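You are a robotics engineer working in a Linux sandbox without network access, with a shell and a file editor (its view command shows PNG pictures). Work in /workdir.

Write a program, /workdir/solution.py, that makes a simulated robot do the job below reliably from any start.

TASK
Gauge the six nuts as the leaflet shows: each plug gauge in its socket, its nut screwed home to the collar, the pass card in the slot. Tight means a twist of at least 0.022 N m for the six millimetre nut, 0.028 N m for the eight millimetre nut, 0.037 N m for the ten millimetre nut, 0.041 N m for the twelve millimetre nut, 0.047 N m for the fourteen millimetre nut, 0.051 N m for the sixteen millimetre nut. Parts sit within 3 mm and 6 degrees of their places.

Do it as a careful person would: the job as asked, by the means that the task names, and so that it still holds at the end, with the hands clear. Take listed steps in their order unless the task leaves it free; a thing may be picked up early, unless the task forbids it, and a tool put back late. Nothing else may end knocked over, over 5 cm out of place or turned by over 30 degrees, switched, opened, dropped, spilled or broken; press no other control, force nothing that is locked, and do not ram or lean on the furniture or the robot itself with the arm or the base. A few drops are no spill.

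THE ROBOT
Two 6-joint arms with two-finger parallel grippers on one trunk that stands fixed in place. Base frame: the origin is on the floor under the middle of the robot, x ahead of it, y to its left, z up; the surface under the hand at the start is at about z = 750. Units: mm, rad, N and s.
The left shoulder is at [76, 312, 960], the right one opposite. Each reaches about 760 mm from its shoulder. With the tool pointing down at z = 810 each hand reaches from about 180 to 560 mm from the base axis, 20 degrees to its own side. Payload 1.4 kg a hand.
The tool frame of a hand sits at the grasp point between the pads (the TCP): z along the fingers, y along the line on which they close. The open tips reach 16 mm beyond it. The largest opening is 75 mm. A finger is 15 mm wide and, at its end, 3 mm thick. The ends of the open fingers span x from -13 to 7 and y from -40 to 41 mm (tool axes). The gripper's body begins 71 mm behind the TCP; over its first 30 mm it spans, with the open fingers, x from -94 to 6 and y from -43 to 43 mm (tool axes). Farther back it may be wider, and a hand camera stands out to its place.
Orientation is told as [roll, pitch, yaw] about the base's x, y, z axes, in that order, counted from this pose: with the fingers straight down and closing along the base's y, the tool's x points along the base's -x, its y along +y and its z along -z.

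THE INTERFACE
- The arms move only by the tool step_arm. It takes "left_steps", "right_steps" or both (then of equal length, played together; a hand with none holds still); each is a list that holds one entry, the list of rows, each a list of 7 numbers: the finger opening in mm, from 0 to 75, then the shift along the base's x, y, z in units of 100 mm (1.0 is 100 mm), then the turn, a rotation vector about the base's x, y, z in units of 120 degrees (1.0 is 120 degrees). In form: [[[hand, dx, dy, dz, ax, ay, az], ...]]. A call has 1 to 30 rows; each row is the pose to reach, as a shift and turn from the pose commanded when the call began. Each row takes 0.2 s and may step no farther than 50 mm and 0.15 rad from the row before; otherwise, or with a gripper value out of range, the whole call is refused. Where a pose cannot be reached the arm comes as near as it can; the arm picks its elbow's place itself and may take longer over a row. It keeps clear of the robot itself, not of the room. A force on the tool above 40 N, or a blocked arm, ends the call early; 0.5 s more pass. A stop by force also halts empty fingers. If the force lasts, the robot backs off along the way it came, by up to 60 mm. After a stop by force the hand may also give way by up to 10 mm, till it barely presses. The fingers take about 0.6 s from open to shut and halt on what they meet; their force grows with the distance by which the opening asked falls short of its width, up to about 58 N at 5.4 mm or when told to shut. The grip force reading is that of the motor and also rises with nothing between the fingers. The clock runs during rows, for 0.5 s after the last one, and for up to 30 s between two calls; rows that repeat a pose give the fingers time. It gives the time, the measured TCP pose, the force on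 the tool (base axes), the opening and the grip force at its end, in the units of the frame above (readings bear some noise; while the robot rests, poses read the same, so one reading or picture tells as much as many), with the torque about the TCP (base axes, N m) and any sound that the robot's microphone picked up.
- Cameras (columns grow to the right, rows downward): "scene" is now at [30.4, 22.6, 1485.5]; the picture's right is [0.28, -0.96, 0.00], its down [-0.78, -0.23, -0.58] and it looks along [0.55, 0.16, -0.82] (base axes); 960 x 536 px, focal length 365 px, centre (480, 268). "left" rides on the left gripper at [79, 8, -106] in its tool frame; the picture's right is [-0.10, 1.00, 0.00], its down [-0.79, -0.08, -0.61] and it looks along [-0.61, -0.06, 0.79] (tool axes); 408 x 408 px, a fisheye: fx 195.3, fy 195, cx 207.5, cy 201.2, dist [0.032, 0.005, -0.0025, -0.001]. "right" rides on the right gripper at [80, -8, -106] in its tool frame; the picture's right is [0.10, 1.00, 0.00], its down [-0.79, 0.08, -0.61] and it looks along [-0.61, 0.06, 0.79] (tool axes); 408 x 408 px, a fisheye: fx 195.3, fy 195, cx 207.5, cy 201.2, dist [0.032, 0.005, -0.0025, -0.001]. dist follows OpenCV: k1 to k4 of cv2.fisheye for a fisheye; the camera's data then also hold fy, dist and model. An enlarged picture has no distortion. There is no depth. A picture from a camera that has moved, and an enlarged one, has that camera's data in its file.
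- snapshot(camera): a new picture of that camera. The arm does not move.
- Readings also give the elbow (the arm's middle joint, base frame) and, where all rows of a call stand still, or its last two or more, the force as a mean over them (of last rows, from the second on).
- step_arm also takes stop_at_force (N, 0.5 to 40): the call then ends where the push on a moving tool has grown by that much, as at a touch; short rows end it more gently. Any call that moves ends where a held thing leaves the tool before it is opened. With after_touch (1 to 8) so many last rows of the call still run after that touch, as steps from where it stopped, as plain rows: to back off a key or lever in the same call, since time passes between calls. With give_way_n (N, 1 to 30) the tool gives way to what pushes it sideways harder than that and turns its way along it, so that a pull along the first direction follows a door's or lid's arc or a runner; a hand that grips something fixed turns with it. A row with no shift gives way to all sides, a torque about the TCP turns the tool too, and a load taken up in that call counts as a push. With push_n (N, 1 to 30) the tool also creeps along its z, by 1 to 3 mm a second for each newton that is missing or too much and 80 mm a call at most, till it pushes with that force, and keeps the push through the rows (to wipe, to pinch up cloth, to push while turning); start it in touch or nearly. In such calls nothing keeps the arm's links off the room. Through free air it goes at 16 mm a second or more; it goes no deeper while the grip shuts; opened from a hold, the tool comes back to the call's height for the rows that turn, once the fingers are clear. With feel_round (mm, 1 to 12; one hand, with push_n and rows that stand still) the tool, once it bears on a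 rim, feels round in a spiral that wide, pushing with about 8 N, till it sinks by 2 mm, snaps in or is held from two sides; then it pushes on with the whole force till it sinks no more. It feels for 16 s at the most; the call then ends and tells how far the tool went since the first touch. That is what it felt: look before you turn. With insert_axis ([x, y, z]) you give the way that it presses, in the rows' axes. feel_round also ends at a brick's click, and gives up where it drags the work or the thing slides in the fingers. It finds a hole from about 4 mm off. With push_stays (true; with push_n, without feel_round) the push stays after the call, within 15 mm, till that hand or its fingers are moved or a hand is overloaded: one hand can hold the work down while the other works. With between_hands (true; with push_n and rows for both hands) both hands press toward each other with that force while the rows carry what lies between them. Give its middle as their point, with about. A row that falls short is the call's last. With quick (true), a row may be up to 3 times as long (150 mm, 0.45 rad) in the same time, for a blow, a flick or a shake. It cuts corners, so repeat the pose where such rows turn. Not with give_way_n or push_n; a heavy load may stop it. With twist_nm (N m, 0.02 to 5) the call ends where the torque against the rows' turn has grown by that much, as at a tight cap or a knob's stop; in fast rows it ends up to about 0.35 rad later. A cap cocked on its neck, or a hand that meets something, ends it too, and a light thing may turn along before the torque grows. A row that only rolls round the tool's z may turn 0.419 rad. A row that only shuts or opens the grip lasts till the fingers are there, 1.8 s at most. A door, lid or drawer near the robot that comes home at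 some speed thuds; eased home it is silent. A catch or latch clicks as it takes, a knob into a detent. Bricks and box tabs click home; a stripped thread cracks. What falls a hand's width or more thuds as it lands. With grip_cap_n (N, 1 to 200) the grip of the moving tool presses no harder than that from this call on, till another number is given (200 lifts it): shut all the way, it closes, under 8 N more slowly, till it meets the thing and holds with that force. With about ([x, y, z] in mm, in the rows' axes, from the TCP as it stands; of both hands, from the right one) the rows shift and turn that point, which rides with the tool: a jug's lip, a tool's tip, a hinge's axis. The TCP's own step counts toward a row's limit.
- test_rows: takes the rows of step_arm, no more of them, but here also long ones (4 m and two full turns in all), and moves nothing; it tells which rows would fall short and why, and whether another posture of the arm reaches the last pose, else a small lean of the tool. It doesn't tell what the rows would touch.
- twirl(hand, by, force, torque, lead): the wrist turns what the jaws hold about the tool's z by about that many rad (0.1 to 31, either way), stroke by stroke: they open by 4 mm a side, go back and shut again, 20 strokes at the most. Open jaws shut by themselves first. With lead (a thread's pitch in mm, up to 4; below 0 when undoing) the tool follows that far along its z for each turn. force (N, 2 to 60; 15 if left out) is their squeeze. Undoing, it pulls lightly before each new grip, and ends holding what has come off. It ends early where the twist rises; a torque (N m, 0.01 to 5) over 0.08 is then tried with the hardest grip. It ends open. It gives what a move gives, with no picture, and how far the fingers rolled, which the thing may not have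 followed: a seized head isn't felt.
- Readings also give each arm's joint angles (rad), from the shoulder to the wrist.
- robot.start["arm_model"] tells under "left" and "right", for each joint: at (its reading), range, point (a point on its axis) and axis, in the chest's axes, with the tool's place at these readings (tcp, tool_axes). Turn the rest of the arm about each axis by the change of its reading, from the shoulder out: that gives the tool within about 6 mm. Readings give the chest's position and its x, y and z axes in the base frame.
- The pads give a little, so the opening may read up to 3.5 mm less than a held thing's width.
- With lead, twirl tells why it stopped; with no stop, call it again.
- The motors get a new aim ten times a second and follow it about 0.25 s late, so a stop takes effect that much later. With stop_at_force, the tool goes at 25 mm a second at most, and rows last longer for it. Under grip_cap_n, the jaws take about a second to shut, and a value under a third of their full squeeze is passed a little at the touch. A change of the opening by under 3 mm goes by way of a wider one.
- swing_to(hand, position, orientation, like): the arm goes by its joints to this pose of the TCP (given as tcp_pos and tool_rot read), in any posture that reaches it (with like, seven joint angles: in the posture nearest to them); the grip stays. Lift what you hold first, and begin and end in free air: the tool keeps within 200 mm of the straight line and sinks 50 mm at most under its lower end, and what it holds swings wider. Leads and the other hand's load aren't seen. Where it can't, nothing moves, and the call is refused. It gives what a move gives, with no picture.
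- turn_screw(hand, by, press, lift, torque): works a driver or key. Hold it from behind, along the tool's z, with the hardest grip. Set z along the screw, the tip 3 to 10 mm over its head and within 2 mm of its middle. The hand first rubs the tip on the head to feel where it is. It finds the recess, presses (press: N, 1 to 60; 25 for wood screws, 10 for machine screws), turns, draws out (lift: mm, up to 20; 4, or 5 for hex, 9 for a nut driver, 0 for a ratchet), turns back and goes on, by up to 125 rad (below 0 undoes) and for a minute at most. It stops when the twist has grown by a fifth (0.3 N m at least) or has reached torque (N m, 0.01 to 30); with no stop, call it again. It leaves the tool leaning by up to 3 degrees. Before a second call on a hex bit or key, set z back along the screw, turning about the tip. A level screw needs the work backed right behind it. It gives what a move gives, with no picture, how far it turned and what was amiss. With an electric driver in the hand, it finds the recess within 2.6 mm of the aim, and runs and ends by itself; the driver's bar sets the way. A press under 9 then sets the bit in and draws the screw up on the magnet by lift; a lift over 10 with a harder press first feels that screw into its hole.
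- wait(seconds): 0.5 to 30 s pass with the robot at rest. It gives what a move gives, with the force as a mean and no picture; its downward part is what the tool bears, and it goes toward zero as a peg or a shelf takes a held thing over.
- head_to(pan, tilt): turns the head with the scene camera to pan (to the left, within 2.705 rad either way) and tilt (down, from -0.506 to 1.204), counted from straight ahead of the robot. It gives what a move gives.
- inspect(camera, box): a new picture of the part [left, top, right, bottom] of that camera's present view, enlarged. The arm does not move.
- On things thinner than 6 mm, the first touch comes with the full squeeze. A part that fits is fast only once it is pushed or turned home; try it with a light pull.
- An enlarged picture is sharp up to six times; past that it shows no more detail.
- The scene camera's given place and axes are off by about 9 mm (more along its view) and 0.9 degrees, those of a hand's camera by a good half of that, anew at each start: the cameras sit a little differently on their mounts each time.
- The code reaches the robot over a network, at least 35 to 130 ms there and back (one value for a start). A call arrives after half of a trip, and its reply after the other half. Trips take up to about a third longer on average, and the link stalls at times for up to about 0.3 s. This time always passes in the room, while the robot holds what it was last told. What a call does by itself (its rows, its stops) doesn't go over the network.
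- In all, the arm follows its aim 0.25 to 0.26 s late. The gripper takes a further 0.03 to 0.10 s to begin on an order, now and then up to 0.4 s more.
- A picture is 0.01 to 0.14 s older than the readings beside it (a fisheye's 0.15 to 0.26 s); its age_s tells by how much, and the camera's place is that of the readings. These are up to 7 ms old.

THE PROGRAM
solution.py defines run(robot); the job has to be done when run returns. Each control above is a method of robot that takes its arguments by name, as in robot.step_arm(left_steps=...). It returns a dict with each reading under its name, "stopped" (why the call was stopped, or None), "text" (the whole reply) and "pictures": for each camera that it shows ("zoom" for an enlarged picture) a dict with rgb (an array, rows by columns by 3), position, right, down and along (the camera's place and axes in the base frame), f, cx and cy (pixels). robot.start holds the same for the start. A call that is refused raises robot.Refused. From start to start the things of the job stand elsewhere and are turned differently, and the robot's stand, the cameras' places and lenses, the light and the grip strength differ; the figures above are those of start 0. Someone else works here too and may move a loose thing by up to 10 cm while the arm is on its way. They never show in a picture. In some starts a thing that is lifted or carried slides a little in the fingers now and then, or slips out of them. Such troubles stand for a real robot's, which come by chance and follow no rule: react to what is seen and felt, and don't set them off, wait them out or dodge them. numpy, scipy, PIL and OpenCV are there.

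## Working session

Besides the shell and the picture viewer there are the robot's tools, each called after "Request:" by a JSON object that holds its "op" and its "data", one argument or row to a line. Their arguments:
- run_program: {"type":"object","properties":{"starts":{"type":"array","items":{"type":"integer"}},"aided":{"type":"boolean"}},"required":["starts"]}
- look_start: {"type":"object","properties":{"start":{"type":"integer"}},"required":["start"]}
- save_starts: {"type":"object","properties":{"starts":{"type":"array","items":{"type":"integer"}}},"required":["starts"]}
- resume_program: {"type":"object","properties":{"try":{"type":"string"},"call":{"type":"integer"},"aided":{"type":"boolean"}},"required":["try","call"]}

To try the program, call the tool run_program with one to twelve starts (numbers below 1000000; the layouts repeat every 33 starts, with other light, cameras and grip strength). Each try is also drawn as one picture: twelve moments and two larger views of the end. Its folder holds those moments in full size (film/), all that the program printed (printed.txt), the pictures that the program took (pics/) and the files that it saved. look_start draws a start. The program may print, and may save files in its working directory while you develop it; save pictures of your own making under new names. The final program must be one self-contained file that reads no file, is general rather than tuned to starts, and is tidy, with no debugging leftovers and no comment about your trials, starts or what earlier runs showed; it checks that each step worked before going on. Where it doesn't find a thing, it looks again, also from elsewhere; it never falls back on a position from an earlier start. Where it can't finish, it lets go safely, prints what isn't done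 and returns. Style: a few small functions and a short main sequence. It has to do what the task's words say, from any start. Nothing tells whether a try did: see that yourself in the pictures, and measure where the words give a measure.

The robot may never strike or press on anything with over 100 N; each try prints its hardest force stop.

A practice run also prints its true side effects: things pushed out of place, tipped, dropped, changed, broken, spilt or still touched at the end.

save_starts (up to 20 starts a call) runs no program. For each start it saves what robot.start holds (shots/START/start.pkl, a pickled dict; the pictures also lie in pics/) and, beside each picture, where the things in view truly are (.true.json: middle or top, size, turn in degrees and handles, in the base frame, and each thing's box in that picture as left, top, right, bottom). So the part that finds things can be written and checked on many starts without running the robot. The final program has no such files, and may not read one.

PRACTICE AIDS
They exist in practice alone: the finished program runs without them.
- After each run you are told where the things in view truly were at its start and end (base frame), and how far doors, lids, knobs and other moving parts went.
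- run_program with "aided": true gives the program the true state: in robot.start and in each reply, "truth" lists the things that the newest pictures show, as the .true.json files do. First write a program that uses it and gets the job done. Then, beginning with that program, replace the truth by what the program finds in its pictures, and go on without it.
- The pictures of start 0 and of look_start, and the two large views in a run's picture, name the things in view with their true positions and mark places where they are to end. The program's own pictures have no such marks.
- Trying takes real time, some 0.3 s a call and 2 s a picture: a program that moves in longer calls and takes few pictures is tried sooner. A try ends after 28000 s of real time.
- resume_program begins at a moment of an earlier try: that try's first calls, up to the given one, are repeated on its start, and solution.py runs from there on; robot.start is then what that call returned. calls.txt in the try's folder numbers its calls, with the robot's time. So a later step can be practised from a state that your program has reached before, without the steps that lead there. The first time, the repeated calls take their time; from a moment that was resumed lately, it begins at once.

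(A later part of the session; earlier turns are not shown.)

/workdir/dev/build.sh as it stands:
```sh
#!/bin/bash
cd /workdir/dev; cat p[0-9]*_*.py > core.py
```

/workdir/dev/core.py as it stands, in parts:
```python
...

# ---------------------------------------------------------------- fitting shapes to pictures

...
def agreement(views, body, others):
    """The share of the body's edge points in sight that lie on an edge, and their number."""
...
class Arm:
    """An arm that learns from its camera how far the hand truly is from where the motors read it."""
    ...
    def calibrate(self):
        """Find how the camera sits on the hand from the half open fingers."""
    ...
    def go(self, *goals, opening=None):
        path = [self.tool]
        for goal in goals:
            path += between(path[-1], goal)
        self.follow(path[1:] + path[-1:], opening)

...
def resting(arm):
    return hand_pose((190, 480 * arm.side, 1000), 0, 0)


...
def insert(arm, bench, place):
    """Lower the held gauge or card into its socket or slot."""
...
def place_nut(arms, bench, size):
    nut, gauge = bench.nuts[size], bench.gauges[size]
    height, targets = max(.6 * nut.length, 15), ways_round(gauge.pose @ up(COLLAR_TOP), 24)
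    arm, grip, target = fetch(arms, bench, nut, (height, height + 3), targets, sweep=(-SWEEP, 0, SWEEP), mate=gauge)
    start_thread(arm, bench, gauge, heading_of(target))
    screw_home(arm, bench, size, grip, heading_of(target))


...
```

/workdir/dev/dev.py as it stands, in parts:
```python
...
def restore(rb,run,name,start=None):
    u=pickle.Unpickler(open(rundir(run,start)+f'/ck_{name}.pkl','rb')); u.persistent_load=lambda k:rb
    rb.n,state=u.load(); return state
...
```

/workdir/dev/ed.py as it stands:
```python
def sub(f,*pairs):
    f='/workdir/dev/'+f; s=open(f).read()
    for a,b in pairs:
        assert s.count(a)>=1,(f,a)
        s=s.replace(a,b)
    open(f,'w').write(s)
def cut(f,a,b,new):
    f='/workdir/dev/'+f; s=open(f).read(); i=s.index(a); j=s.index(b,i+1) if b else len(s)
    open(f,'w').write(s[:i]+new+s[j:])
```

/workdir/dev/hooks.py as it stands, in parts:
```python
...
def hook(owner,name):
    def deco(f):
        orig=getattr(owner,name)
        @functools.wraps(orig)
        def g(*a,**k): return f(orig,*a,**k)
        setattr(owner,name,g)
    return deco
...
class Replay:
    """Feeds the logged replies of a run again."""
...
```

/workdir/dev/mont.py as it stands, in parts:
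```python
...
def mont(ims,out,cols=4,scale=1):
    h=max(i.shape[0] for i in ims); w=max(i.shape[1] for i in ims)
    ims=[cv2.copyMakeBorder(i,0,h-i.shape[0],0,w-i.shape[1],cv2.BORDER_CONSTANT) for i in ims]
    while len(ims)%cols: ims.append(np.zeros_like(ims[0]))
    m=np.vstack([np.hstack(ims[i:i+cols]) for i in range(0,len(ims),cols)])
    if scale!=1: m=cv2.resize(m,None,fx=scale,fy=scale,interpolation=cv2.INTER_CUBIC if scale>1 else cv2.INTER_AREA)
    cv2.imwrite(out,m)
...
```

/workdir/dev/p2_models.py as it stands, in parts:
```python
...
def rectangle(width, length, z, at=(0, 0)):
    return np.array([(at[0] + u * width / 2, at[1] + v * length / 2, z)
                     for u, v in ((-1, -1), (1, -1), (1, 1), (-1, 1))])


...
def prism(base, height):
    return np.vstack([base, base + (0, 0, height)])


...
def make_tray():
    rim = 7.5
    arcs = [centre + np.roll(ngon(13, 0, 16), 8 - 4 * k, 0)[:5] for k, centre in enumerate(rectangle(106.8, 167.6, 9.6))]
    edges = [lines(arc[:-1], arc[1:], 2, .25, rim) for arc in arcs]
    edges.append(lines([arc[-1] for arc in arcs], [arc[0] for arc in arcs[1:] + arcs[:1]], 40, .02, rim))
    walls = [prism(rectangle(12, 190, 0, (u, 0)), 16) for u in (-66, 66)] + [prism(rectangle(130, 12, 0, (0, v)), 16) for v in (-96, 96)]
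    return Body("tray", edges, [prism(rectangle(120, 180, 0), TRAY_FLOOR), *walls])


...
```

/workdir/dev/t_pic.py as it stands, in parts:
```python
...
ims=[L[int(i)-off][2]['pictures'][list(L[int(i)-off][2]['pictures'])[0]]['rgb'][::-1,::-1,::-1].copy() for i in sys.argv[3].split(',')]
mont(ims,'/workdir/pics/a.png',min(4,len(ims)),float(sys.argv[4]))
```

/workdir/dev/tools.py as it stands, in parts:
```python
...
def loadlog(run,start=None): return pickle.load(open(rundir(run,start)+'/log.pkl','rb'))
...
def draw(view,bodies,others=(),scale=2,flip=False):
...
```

Request:
{"op": "run_program", "data": {
  "starts": [99,100,101,102,103,105],
  "aided": true
}}

```text
start 99: the program ran to its end; ended at 443 s after 386 calls; force stops 0; side effects: fo nut6 is still touched; picture: runs/015_start99/film.png
truly, at the start (base frame, mm): white plug gauge middle [509.0, 216.0, 793.0], turned -70.0 degrees; yellow plug gauge middle [406.0, 179.0, 794.0], turned -70.0 degrees; red plug gauge middle [458.0, 197.0, 795.0], turned -70.0 degrees; green plug gauge middle [490.0, 269.0, 795.0], turned -70.0 degrees; blue plug gauge middle [387.0, 231.0, 796.0], turned -70.0 degrees; purple plug gauge middle [439.0, 250.0, 796.0], turned -70.0 degrees; green pass card middle [347.0, 187.0, 787.0], turned -70.0 degrees; six millimetre nut middle [450.0, -294.0, 762.0], turned 41.0 degrees; eight millimetre nut middle [506.0, -230.0, 765.0], turned -105.0 degrees; ten millimetre nut middle [538.0, -240.0, 768.0], turned -87.0 degrees; twelve millimetre nut middle [429.0, -246.0, 771.0], turned -87.0 degrees; fourteen millimetre nut middle [494.0, -280.0, 774.0], turned -77.0 degrees; sixteen millimetre nut middle [541.0, -292.0, 777.0], turned -87.0 degrees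; first off tray middle [485.0, -269.0, 758.0], turned -87.0 degrees; wooden gauge holder middle [425.0, 215.0, 763.0], turned -70.0 degrees; leaflet middle [718.0, 46.0, 883.0], turned -94.0 degrees
truly, at the end (base frame, mm): white plug gauge middle [466.0, 90.0, 794.0], turned -91.0 degrees; yellow plug gauge middle [466.0, 35.0, 795.0], turned -90.0 degrees; red plug gauge middle [466.0, -20.0, 796.0], turned -90.0 degrees; green plug gauge middle [526.0, 90.0, 796.0], turned -90.0 degrees; blue plug gauge middle [526.0, 35.0, 797.0], turned -90.0 degrees; purple plug gauge middle [526.0, -20.0, 797.0], turned -90.0 degrees; green pass card middle [347.0, 187.0, 787.0], turned -70.0 degrees; six millimetre nut middle [467.0, 89.0, 840.0], turned 76.0 degrees; eight millimetre nut middle [506.0, -230.0, 765.0], turned -105.0 degrees; ten millimetre nut middle [538.0, -240.0, 768.0], turned -87.0 degrees; twelve millimetre nut middle [429.0, -246.0, 771.0], turned -87.0 degrees; fourteen millimetre nut middle [494.0, -280.0, 774.0], turned -77.0 degrees; sixteen millimetre nut middle [541.0, -292.0, 777.0], turned -87.0 degrees; wooden gauge holder middle [424.0, 215.0, 763.0], turned -70.0 degrees; leaflet middle [718.0, 46.0, 883.0], turned -94.0 degrees; first off tray middle [485.0, -269.0, 758.0], turned -87.0 degrees
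CK setup 21; CK g16 74; CK g14 132; CK g12 181; CK g10 231; CK g8 285; CK g6 335; EXC 386 UFuncTypeError(<ufunc 'multiply'>, 'same_kind', dtype('float64'), dtype('bool'), 2)
calls 386 real 654

start 100: the program ran to its end; ended at 381 s after 331 calls; force stops 0; side effects: none; picture: runs/015_start100/film.png
truly, at the start (base frame, mm): white plug gauge middle [471.0, 25.0, 793.0], turned -75.0 degrees; yellow plug gauge middle [365.0, -3.0, 794.0], turned -75.0 degrees; red plug gauge middle [418.0, 11.0, 795.0], turned -75.0 degrees; green plug gauge middle [457.0, 80.0, 795.0], turned -75.0 degrees; blue plug gauge middle [350.0, 51.0, 796.0], turned -75.0 degrees; purple plug gauge middle [404.0, 65.0, 796.0], turned -75.0 degrees; green pass card middle [307.0, 11.0, 787.0], turned -75.0 degrees; six millimetre nut middle [356.0, -481.0, 762.0], turned -135.0 degrees; eight millimetre nut middle [403.0, -368.0, 765.0], turned -177.0 degrees; ten millimetre nut middle [452.0, -361.0, 768.0], turned 85.0 degrees; twelve millimetre nut middle [342.0, -411.0, 771.0], turned -64.0 degrees; fourteen millimetre nut middle [414.0, -434.0, 774.0], turned -64.0 degrees; sixteen millimetre nut middle [460.0, -409.0, 777.0], turned 33.0 degrees; first off tray middle [403.0, -410.0, 758.0], turned -64.0 degrees; wooden gauge holder middle [387.0, 32.0, 763.0], turned -75.0 degrees; small open cardboard box middle [503.0, -693.0, 867.0], turned 90.0 degrees
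truly, at the end (base frame, mm): white plug gauge middle [466.0, -60.0, 795.0], turned -90.0 degrees; yellow plug gauge middle [466.0, -115.0, 795.0], turned -90.0 degrees; red plug gauge middle [466.0, -170.0, 796.0], turned -90.0 degrees; green plug gauge middle [526.0, -60.0, 796.0], turned -90.0 degrees; blue plug gauge middle [526.0, -115.0, 797.0], turned -90.0 degrees; purple plug gauge middle [526.0, -170.0, 797.0], turned -90.0 degrees; green pass card middle [307.0, 11.0, 787.0], turned -75.0 degrees; six millimetre nut middle [356.0, -481.0, 762.0], turned -135.0 degrees; eight millimetre nut middle [403.0, -368.0, 765.0], turned -177.0 degrees; ten millimetre nut middle [452.0, -361.0, 768.0], turned 85.0 degrees; twelve millimetre nut middle [342.0, -411.0, 771.0], turned -64.0 degrees; fourteen millimetre nut middle [414.0, -434.0, 774.0], turned -64.0 degrees; sixteen millimetre nut middle [460.0, -409.0, 777.0], turned 33.0 degrees; first off tray middle [403.0, -410.0, 758.0], turned -64.0 degrees; small open cardboard box middle [503.0, -693.0, 867.0], turned 90.0 degrees
CK setup 23; CK g16 72; CK g14 124; CK g12 177; CK g10 230; CK g8 278; CK g6 327; EXC 331 Trouble('the tray is not where it was')
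calls 331 real 556

start 101: the program ran to its end; ended at 11 s after 6 calls; force stops 0; side effects: none; picture: runs/015_start101/film.png
truly, at the start (base frame, mm): white plug gauge middle [561.0, 125.0, 793.0], turned -87.0 degrees; yellow plug gauge middle [451.0, 118.0, 794.0], turned -87.0 degrees; red plug gauge middle [506.0, 122.0, 795.0], turned -87.0 degrees; green plug gauge middle [558.0, 181.0, 795.0], turned -87.0 degrees; blue plug gauge middle [448.0, 174.0, 796.0], turned -87.0 degrees; purple plug gauge middle [503.0, 178.0, 796.0], turned -87.0 degrees; green pass card middle [398.0, 143.0, 787.0], turned -87.0 degrees; six millimetre nut middle [317.0, -388.0, 762.0], turned 162.0 degrees; eight millimetre nut middle [392.0, -322.0, 765.0], turned 109.0 degrees; ten millimetre nut middle [442.0, -298.0, 768.0], turned 38.0 degrees; twelve millimetre nut middle [323.0, -340.0, 771.0], turned 149.0 degrees; fourteen millimetre nut middle [351.0, -378.0, 774.0], turned -95.0 degrees; sixteen millimetre nut middle [434.0, -343.0, 777.0], turned -77.0 degrees; first off tray middle [374.0, -330.0, 758.0], turned -77.0 degrees; leaflet middle [717.0, -179.0, 883.0], turned -90.0 degrees; wooden gauge holder middle [480.0, 148.0, 763.0], turned -87.0 degrees
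truly, at the end (base frame, mm): white plug gauge middle [561.0, 125.0, 793.0], turned -87.0 degrees; yellow plug gauge middle [451.0, 118.0, 794.0], turned -87.0 degrees; red plug gauge middle [506.0, 122.0, 795.0], turned -87.0 degrees; green plug gauge middle [558.0, 181.0, 795.0], turned -87.0 degrees; blue plug gauge middle [448.0, 174.0, 796.0], turned -87.0 degrees; purple plug gauge middle [503.0, 178.0, 796.0], turned -87.0 degrees; green pass card middle [398.0, 143.0, 787.0], turned -87.0 degrees; six millimetre nut middle [317.0, -388.0, 762.0], turned 162.0 degrees; eight millimetre nut middle [392.0, -322.0, 765.0], turned 109.0 degrees; ten millimetre nut middle [442.0, -298.0, 768.0], turned 38.0 degrees; twelve millimetre nut middle [323.0, -340.0, 771.0], turned 149.0 degrees; fourteen millimetre nut middle [351.0, -378.0, 774.0], turned -95.0 degrees; sixteen millimetre nut middle [434.0, -343.0, 777.0], turned -77.0 degrees; first off tray middle [374.0, -330.0, 758.0], turned -77.0 degrees; small open cardboard box middle [503.0, -643.0, 867.0], turned 90.0 degrees
EXC 6 Trouble('the right camera does not show its fingers')
calls 6 real 12

start 102: the program ran to its end; ended at 503 s after 394 calls; force stops 0; side effects: fo nut6 is still touched; picture: runs/015_start102/film.png
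truly, at the start (base frame, mm): white plug gauge middle [520.0, 124.0, 793.0], turned -77.0 degrees; yellow plug gauge middle [413.0, 99.0, 794.0], turned -77.0 degrees; red plug gauge middle [467.0, 111.0, 795.0], turned -77.0 degrees; green plug gauge middle [507.0, 178.0, 795.0], turned -77.0 degrees; blue plug gauge middle [400.0, 153.0, 796.0], turned -77.0 degrees; purple plug gauge middle [454.0, 166.0, 796.0], turned -77.0 degrees; green pass card middle [356.0, 114.0, 787.0], turned -77.0 degrees; six millimetre nut middle [318.0, -448.0, 762.0], turned -78.0 degrees; eight millimetre nut middle [361.0, -386.0, 765.0], turned -78.0 degrees; ten millimetre nut middle [432.0, -365.0, 768.0], turned -105.0 degrees; twelve millimetre nut middle [307.0, -398.0, 771.0], turned -78.0 degrees; fourteen millimetre nut middle [372.0, -437.0, 774.0], turned -78.0 degrees; sixteen millimetre nut middle [426.0, -426.0, 777.0], turned -78.0 degrees; first off tray middle [367.0, -412.0, 758.0], turned -78.0 degrees; wooden gauge holder middle [436.0, 133.0, 763.0], turned -77.0 degrees; leaflet middle [636.0, -216.0, 883.0], turned -91.0 degrees
truly, at the end (base frame, mm): white plug gauge middle [416.0, -60.0, 794.0], turned -90.0 degrees; yellow plug gauge middle [416.0, -115.0, 795.0], turned -91.0 degrees; red plug gauge middle [416.0, -170.0, 796.0], turned -90.0 degrees; green plug gauge middle [476.0, -60.0, 796.0], turned -89.0 degrees; blue plug gauge middle [476.0, -115.0, 797.0], turned -90.0 degrees; purple plug gauge middle [476.0, -170.0, 797.0], turned -91.0 degrees; green pass card middle [356.0, 114.0, 787.0], turned -77.0 degrees; six millimetre nut middle [416.0, -60.0, 840.0], turned -59.0 degrees; eight millimetre nut middle [361.0, -386.0,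 765.0], turned -78.0 degrees; ten millimetre nut middle [432.0, -365.0, 768.0], turned -105.0 degrees; fourteen millimetre nut middle [372.0, -437.0, 774.0], turned -78.0 degrees; sixteen millimetre nut middle [426.0, -426.0, 777.0], turned -78.0 degrees; wooden gauge holder middle [436.0, 133.0, 763.0], turned -77.0 degrees; leaflet middle [636.0, -216.0, 883.0], turned -91.0 degrees; first off tray middle [367.0, -412.0, 758.0], turned -78.0 degrees
CK setup 23; CK g16 72; CK g14 132; CK g12 184; CK g10 235; CK g8 288; CK g6 339; EXC 394 UFuncTypeError(<ufunc 'multiply'>, 'same_kind', dtype('float64'), dtype('bool'), 2)
calls 394 real 722

start 103: the program ran to its end; ended at 440 s after 373 calls; force stops 0; side effects: fo nut6 is still touched; picture: runs/015_start103/film.png
truly, at the start (base frame, mm): white plug gauge middle [531.0, 137.0, 793.0], turned -91.0 degrees; yellow plug gauge middle [421.0, 139.0, 794.0], turned -91.0 degrees; red plug gauge middle [476.0, 138.0, 795.0], turned -91.0 degrees; green plug gauge middle [532.0, 193.0, 795.0], turned -91.0 degrees; blue plug gauge middle [422.0, 195.0, 796.0], turned -91.0 degrees; purple plug gauge middle [477.0, 194.0, 796.0], turned -91.0 degrees; green pass card middle [370.0, 168.0, 787.0], turned -91.0 degrees; six millimetre nut middle [311.0, -367.0, 762.0], turned -121.0 degrees; eight millimetre nut middle [396.0, -326.0, 765.0], turned -99.0 degrees; ten millimetre nut middle [450.0, -316.0, 768.0], turned -33.0 degrees; twelve millimetre nut middle [322.0, -333.0, 771.0], turned -13.0 degrees; fourteen millimetre nut middle [381.0, -364.0, 774.0], turned 6.0 degrees; sixteen millimetre nut middle [443.0, -385.0, 777.0], turned -99.0 degrees; first off tray middle [392.0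, -351.0, 758.0], turned -99.0 degrees; leaflet middle [668.0, -125.0, 883.0], turned -96.0 degrees; wooden gauge holder middle [452.0, 166.0, 763.0], turned -91.0 degrees
truly, at the end (base frame, mm): white plug gauge middle [416.0, -10.0, 795.0], turned -90.0 degrees; yellow plug gauge middle [416.0, -65.0, 795.0], turned -89.0 degrees; red plug gauge middle [416.0, -120.0, 796.0], turned -88.0 degrees; green plug gauge middle [476.0, -10.0, 796.0], turned -150.0 degrees; blue plug gauge middle [476.0, -65.0, 797.0], turned -150.0 degrees; purple plug gauge middle [476.0, -120.0, 797.0], turned -150.0 degrees; green pass card middle [369.0, 168.0, 787.0], turned -91.0 degrees; six millimetre nut middle [417.0, -9.0, 840.0], turned -105.0 degrees; eight millimetre nut middle [396.0, -326.0, 765.0], turned -99.0 degrees; ten millimetre nut middle [450.0, -316.0, 768.0], turned -33.0 degrees; twelve millimetre nut middle [322.0, -333.0, 771.0], turned -13.0 degrees; fourteen millimetre nut middle [381.0, -364.0, 774.0], turned 6.0 degrees; sixteen millimetre nut middle [443.0, -385.0, 777.0], turned -99.0 degrees; wooden gauge holder middle [451.0, 167.0, 763.0], turned -91.0 degrees; leaflet middle [668.0, -125.0, 883.0], turned -96.0 degrees; first off tray middle [392.0, -351.0, 758.0], turned -99.0 degrees
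CK setup 23; CK g16 78; CK g14 127; CK g12 176; CK g10 223; CK g8 276; CK g6 325; EXC 373 UFuncTypeError(<ufunc 'multiply'>, 'same_kind', dtype('float64'), dtype('bool'), 2)
calls 373 real 653

start 105: the program ran to its end; ended at 413 s after 353 calls; force stops 0; side effects: none; picture: runs/015_start105/film.png
truly, at the start (base frame, mm): white plug gauge middle [551.0, 44.0, 793.0], turned -101.0 degrees; yellow plug gauge middle [443.0, 65.0, 794.0], turned -101.0 degrees; red plug gauge middle [497.0, 54.0, 795.0], turned -101.0 degrees; green plug gauge middle [562.0, 99.0, 795.0], turned -101.0 degrees; blue plug gauge middle [454.0, 120.0, 796.0], turned -101.0 degrees; purple plug gauge middle [508.0, 109.0, 796.0], turned -101.0 degrees; green pass card middle [397.0, 102.0, 787.0], turned -101.0 degrees; six millimetre nut middle [438.0, -411.0, 762.0], turned 105.0 degrees; eight millimetre nut middle [518.0, -382.0, 765.0], turned -126.0 degrees; ten millimetre nut middle [563.0, -415.0, 768.0], turned -126.0 degrees; twelve millimetre nut middle [446.0, -359.0, 771.0], turned -61.0 degrees; fourteen millimetre nut middle [488.0, -424.0, 774.0], turned -126.0 degrees; sixteen millimetre nut middle [532.0, -457.0, 777.0], turned -126.0 degrees; first off tray middle [503.0, -403.0, 758.0], turned -126.0 degrees; small open cardboard box middle [553.0, -693.0, 867.0], turned 90.0 degrees; wooden gauge holder middle [478.0, 86.0, 763.0], turned -101.0 degrees
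truly, at the end (base frame, mm): white plug gauge middle [516.0, -60.0, 795.0], turned -90.0 degrees; yellow plug gauge middle [516.0, -115.0, 795.0], turned -91.0 degrees; red plug gauge middle [516.0, -170.0, 796.0], turned -90.0 degrees; green plug gauge middle [576.0, -60.0, 796.0], turned 149.0 degrees; blue plug gauge middle [576.0, -115.0, 797.0], turned -150.0 degrees; purple plug gauge middle [576.0, -170.0, 797.0], turned -150.0 degrees; green pass card middle [397.0, 102.0, 787.0], turned -101.0 degrees; six millimetre nut middle [438.0, -411.0, 762.0], turned 105.0 degrees; eight millimetre nut middle [518.0, -382.0, 765.0], turned -126.0 degrees; ten millimetre nut middle [563.0, -415.0, 768.0], turned -126.0 degrees; twelve millimetre nut middle [446.0, -359.0, 771.0], turned -61.0 degrees; fourteen millimetre nut middle [488.0, -424.0, 774.0], turned -126.0 degrees; sixteen millimetre nut middle [532.0, -457.0, 777.0], turned -126.0 degrees; first off tray middle [503.0, -403.0, 758.0], turned -126.0 degrees; small open cardboard box middle [553.0, -693.0, 867.0], turned 90.0 degrees; leaflet middle [785.0, -187.0, 883.0], turned -92.0 degrees
CK setup 23; CK g16 76; CK g14 125; CK g12 184; CK g10 240; CK g8 291; CK g6 347; EXC 353 Trouble('the tray is not where it was')
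calls 353 real 561
```

```bash
cd /workdir/runs; tail -12 015_start99/dbg.txt | cut -c1-200;  awk '$1>=335 && $1<400' 015_start99/dbg.txt | cut -c1-170; awk '$1>=347 && $1<400' 015_start105/dbg.txt | cut -c1-170; cd /tmp/w; cat > t.py <<'E'
import sys; sys.path.insert(0,'/workdir/dev')
from hooks import *
ims=[]
@hook(core.Arm,'learn')
def _(o,arm,seen,limit):
    r=o(arm,seen,limit)
    if not r: print('gate',vec(inv(arm.tool)@seen))
    return r
@hook(core,'align')
def _(o,views,loose,others,*a,**k):
    b=views[0].pose; o(views,loose,others,*a,**k)
    if len(views)>1: LAST[:]=[draw(v,list(loose),others,1,True) for v in views]; print(vec(inv(b)@views[0].pose),[round(float(agreement(views,x,others)[0]),2) for x in loose])
LAST=[]
for st in (100,105):
    rb=RB[0]=Replay(15,st); bench,arms=restore(rb,15,'g6',st)
    try: core.place_nut(arms,bench,6)
    except Exception as e: print(repr(e))
    ims+=LAST
L=loadlog(15,101); ims+=[L[i][2]['pictures']['zoom']['rgb'][::-1,::-1,::-1].copy() for i in (3,6)]
mont(ims,'/workdir/pics/a.png',3,.9)
E
python3 t.py
```

```text
                          ~^^^^^^^^^^^^^
  File "/workdir/dev/hooks.py", line 91, in _
    r=o(*a,**k); say(' ',name.upper(),np.round(r,2)); return r
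                                      ~~~~~~~~^^^^^
    return _wrapfunc(a, 'round', decimals=decimals, out=out)
    return _wrapit(obj, method, *args, **kwds)
    result = getattr(arr, method)(*args, **kwds)
numpy._core._exceptions._UFuncOutputCastingError: Cannot cast ufunc 'multiply' output from dtype('float64') to dtype('bool') with casting rule 'same_kind'

335   sight l fixture [-0.1 -0.0 -0.1 -0.0 -0.0 -0.0] q0.87
335     refit M6 gauge q0.78 [-0.1 -0.0 -0.2 0.3 -0.5 1.0] at [474.2 82.5 794.3] true [466.0, 90.0, 795.0] yaw -89.0 tilt 0
335 PLAN M6 nut right lean 28 merit 8 t 47.3
341   sight r tray [-0.1 -1.4 -2.0 -0.4 0.1 0.1] q0.99
341     refit M6 nut q0.69 [-0.0 -0.1 0.0 0.0 0.0 2.6] at [453.9 -301.4 762.0] true [450.0, -294.0, 762.0] yaw 41.0 tilt 0
343   settle 2 [-0.7 -0.0 -0.6 0.1 0.2 -0.1] trim [-1.4 4.5 1.9 -3.5 1.6 6.0]
346   sight r tray [-0.2 -0.2 -0.2 -0.0 -0.0 0.0] q0.99
346     refit M6 nut q0.80 [0.1 0.1 0.0 0.0 0.0 1.7] at [454.0 -301.3 762.0] true [450.0, -294.0, 762.0] yaw 41.0 tilt 0
348   settle 1 [0.1 -0.1 -0.2 -0.0 -0.1 0.0] trim [-1.4 5.2 1.0 -2.4 2.6 6.3]
349   grip (0, 25) gap 9.3 [-0.4 -0.3 -1.0 -0.2 0.2 0.3]
351   rise 15 [-0.5 -0.5 -1.2 -0.1 0.5 0.2] gap 9.3
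355     refit M6 nut q0.96 [-0.1 -0.5 0.3 0.0 0.2 -0.1] at [476.4 83.4 907.2] true [468.0, 91.0, 907.0] yaw 135.0 tilt 3
355   sight r fixture [-0.1 0.6 2.7 0.3 0.4 -0.1] q0.99
357   settle 2 [-1.1 0.5 -1.3 -0.3 0.0 0.1] trim [-0.3 7.3 -4.1 0.6 5.3 2.4]
360     refit M6 nut q0.93 [0.0 -0.3 0.1 0.0 -0.0 -0.1] at [472.6 83.2 851.6] true [464.0, 91.0, 852.0] yaw 136.0 tilt 0
360   sight r fixture [-0.2 0.4 0.1 -0.0 -0.0 -0.0] q0.98
360     refit M6 gauge q0.83 [-0.1 -0.1 -0.1 -0.2 0.6 -0.2] at [474.5 82.4 794.2] true [466.0, 90.0, 795.0] yaw -89.0 tilt 0
367   settle 7 [0.4 -0.8 -0.8 -0.1 0.1 -0.1] trim [1.1 -6.2 3.9 -2.1 -4.4 0.2]
376   lower 9 [0.7 0.3 1.8 0.6 -0.6 -0.1] lag [0.0 0.2 -10.3]
380   rise 6 [0.1 0.0 2.8 0.0 0.0 -0.2] gap 9.3
383     refit M6 nut q0.90 [-0.2 0.6 0.1 0.1 0.8 -0.1] at [476.0 81.5 848.3] true [467.0, 89.0, 848.0] yaw 76.0 tilt 1
383   sight r fixture [-1.2 -1.0 0.9 -0.1 0.2 -0.1] q0.85
383     refit M6 gauge q0.54 [0.4 -0.4 0.2 -0.2 -0.5 0.7] at [474.4 82.1 794.4] true [467.0, 90.0, 803.0] yaw -91.0 tilt 1
383     refit M6 gauge q0.93 [0.1 -0.1 0.4 0.3 0.8 -2.1] at [474.9 81.8 803.1] true [467.0, 90.0, 803.0] yaw -91.0 tilt 1
386   lower 3 [0.9 -0.6 0.0 0.2 -0.0 -0.2] lag [0.4 1.3 -0.3]
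386 Traceback (most recent call last):
347   sight l fixture [-0.3 1.5 0.0 -0.1 -0.0 -0.1] q0.88
347     refit M6 gauge q0.85 [-0.1 0.0 -0.3 0.1 -0.5 0.0] at [515.6 -73.0 794.2] true [516.0, -60.0, 795.0] yaw -90.0 tilt 0
347 PLAN M6 nut right lean 24 merit 7 t 339.9
353   sight FAILED the tray is not where it was
353 Traceback (most recent call last):
[ 0.79 -0.12 -0.32 -0.02 -0.08  0.08] [0.66, 0.75, 0.37, 0.55, 0.4, 0.65, 0.59]
[ 0.82  0.04 -0.43  0.02 -0.12  0.13] [0.68, 0.77, 0.36, 0.56, 0.42, 0.64, 0.59]
gate [10.12  2.05 -0.93  0.73 -3.97  0.34]
Trouble('the tray is not where it was')
[-7.73  3.83 -0.76  0.52  1.55  1.  ] [0.46, 0.75, 0.73, 0.68, 0.76, 0.77, 0.75]
[-7.53  4.18 -0.72  0.59  1.51  0.91] [0.49, 0.75, 0.6, 0.57, 0.77, 0.77, 0.76]
Trouble('the tray is not where it was')
```

View /workdir/pics/a.png

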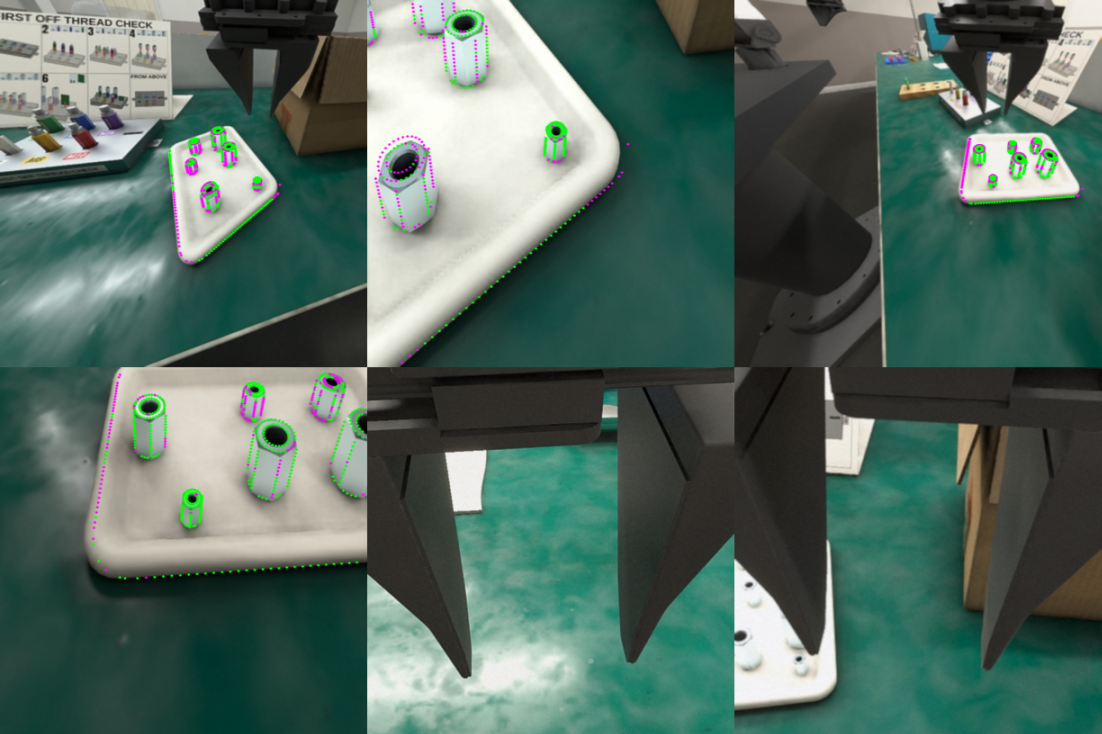

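```bash
cd /workdir/dev; python3 - <<'E'
from ed import *
sub('p2_models.py',("walls = [prism(rectangle(12, 190, 0, (u, 0)), 16) for u in (-66, 66)] + [prism(rectangle(130, 12, 0, (0, v)), 16) for v in (-96, 96)]",
"walls = [prism(rectangle(*size, 0, np.multiply(at, side)), 15.4) for side in (-1, 1)\n             for size, at in (((9, 172), (66.4, 0)), ((112, 9), (0, 96.8)))]"))
sub('hooks.py',("np.round(r,2))","round(float(r),2))"))
E
./build.sh; cd /tmp/w; cat > t.py <<'E'
import sys; sys.path.insert(0,'/workdir/dev')
from hooks import *
ims=[]
@hook(core,'align')
def _(o,views,loose,others,*a,**k):
    b=views[0].pose; ims.append(draw(views[0],list(loose),others,1,True)); o(views,loose,others,*a,**k)
    ims.append(draw(views[0],list(loose),others,1,True)); print([round(float(agreement(views,x,others)[0]),2) for x in loose])
rb=RB[0]=Replay(15,101); arms=[Arm(rb,'left'),Arm(rb,'right')]
for a in arms:
    a.go(resting(a))
    try: a.calibrate()
    except Trouble as e: print(e)
    print(vec(a.mount),a.gap)
mont(ims,'/workdir/pics/a.png',4,.9)
E
python3 t.py
```

```text
[1.0, 1.0]
[ 2.28 -1.68 -4.58 -0.13 -0.4  -0.61] 49.9
[0.58, 0.88]
the right camera does not show its fingers
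[0. 0. 0. 0. 0. 0.] 49.9
```

View /workdir/pics/a.png

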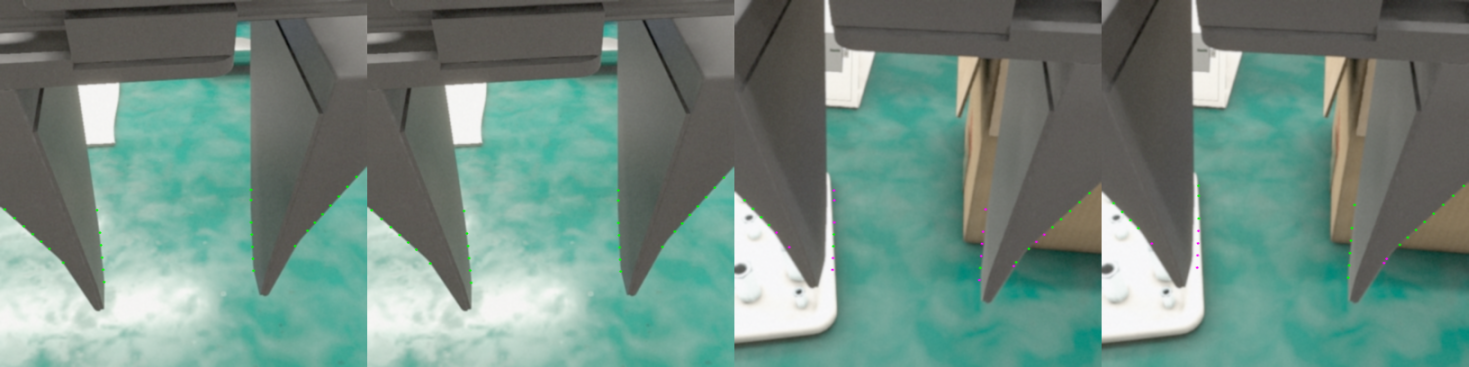

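```bash
cd /workdir; ls; ls dev; wc -l dev/*.py; cat solution.py
```

```text
dev
pics
runs
shots
solution.py
start0
__pycache__
arm0.py
build.sh
core.py
dev.py
dims.pkl
dims.py
dims2.py
ed.py
fing0.py
fing1.py
fix0.py
fix6.pkl
fix6.py
fric0.py
fric1.py
g.pkl
hooks.py
kin0.py
kin1.py
kin2.py
mont.py
ortho0.py
p1_geom.py
p2_models.py
p3_vision.py
p4_survey.py
p5_arm.py
p6_plan.py
p7_work.py
p8_nuts.py
p9_main.py
t_card.py
t_lay.py
t_mc.py
t_pic.py
t_plan.py
t_rest.py
t_wide.py
tools.py
util.py
vis0.py
vm.py
    83 dev/arm0.py
  1108 dev/core.py
    43 dev/dev.py
    22 dev/dims.py
    48 dev/dims2.py
     9 dev/ed.py
    34 dev/fing0.py
    78 dev/fing1.py
    37 dev/fix0.py
    24 dev/fix6.py
    19 dev/fric0.py
    13 dev/fric1.py
    91 dev/hooks.py
    23 dev/kin0.py
    47 dev/kin1.py
    23 dev/kin2.py
    16 dev/mont.py
    13 dev/ortho0.py
    62 dev/p1_geom.py
   136 dev/p2_models.py
   150 dev/p3_vision.py
   164 dev/p4_survey.py
   193 dev/p5_arm.py
   104 dev/p6_plan.py
   156 dev/p7_work.py
    98 dev/p8_nuts.py
    45 dev/p9_main.py
    18 dev/t_card.py
     6 dev/t_lay.py
    25 dev/t_mc.py
     5 dev/t_pic.py
    19 dev/t_plan.py
    12 dev/t_rest.py
    12 dev/t_wide.py
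    27 dev/tools.py
    16 dev/util.py
   106 dev/vis0.py
    10 dev/vm.py
  3095 total
import sys; sys.path.insert(0,'/workdir/dev')
from hooks import *
@session
def run(rb):
    bench,arms=core.set_up(rb); checkpoint(rb,'setup',(bench,arms))
    for size in (16,14,12,10,8,6):
        core.place_gauge(arms,bench,size); checkpoint(rb,f'g{size}',(bench,arms))
    for size in (6,12,14,16,8,10):
        core.place_nut(arms,bench,size); checkpoint(rb,f'n{size}',(bench,arms))
    core.place_card(arms,bench); core.park(*arms)
```

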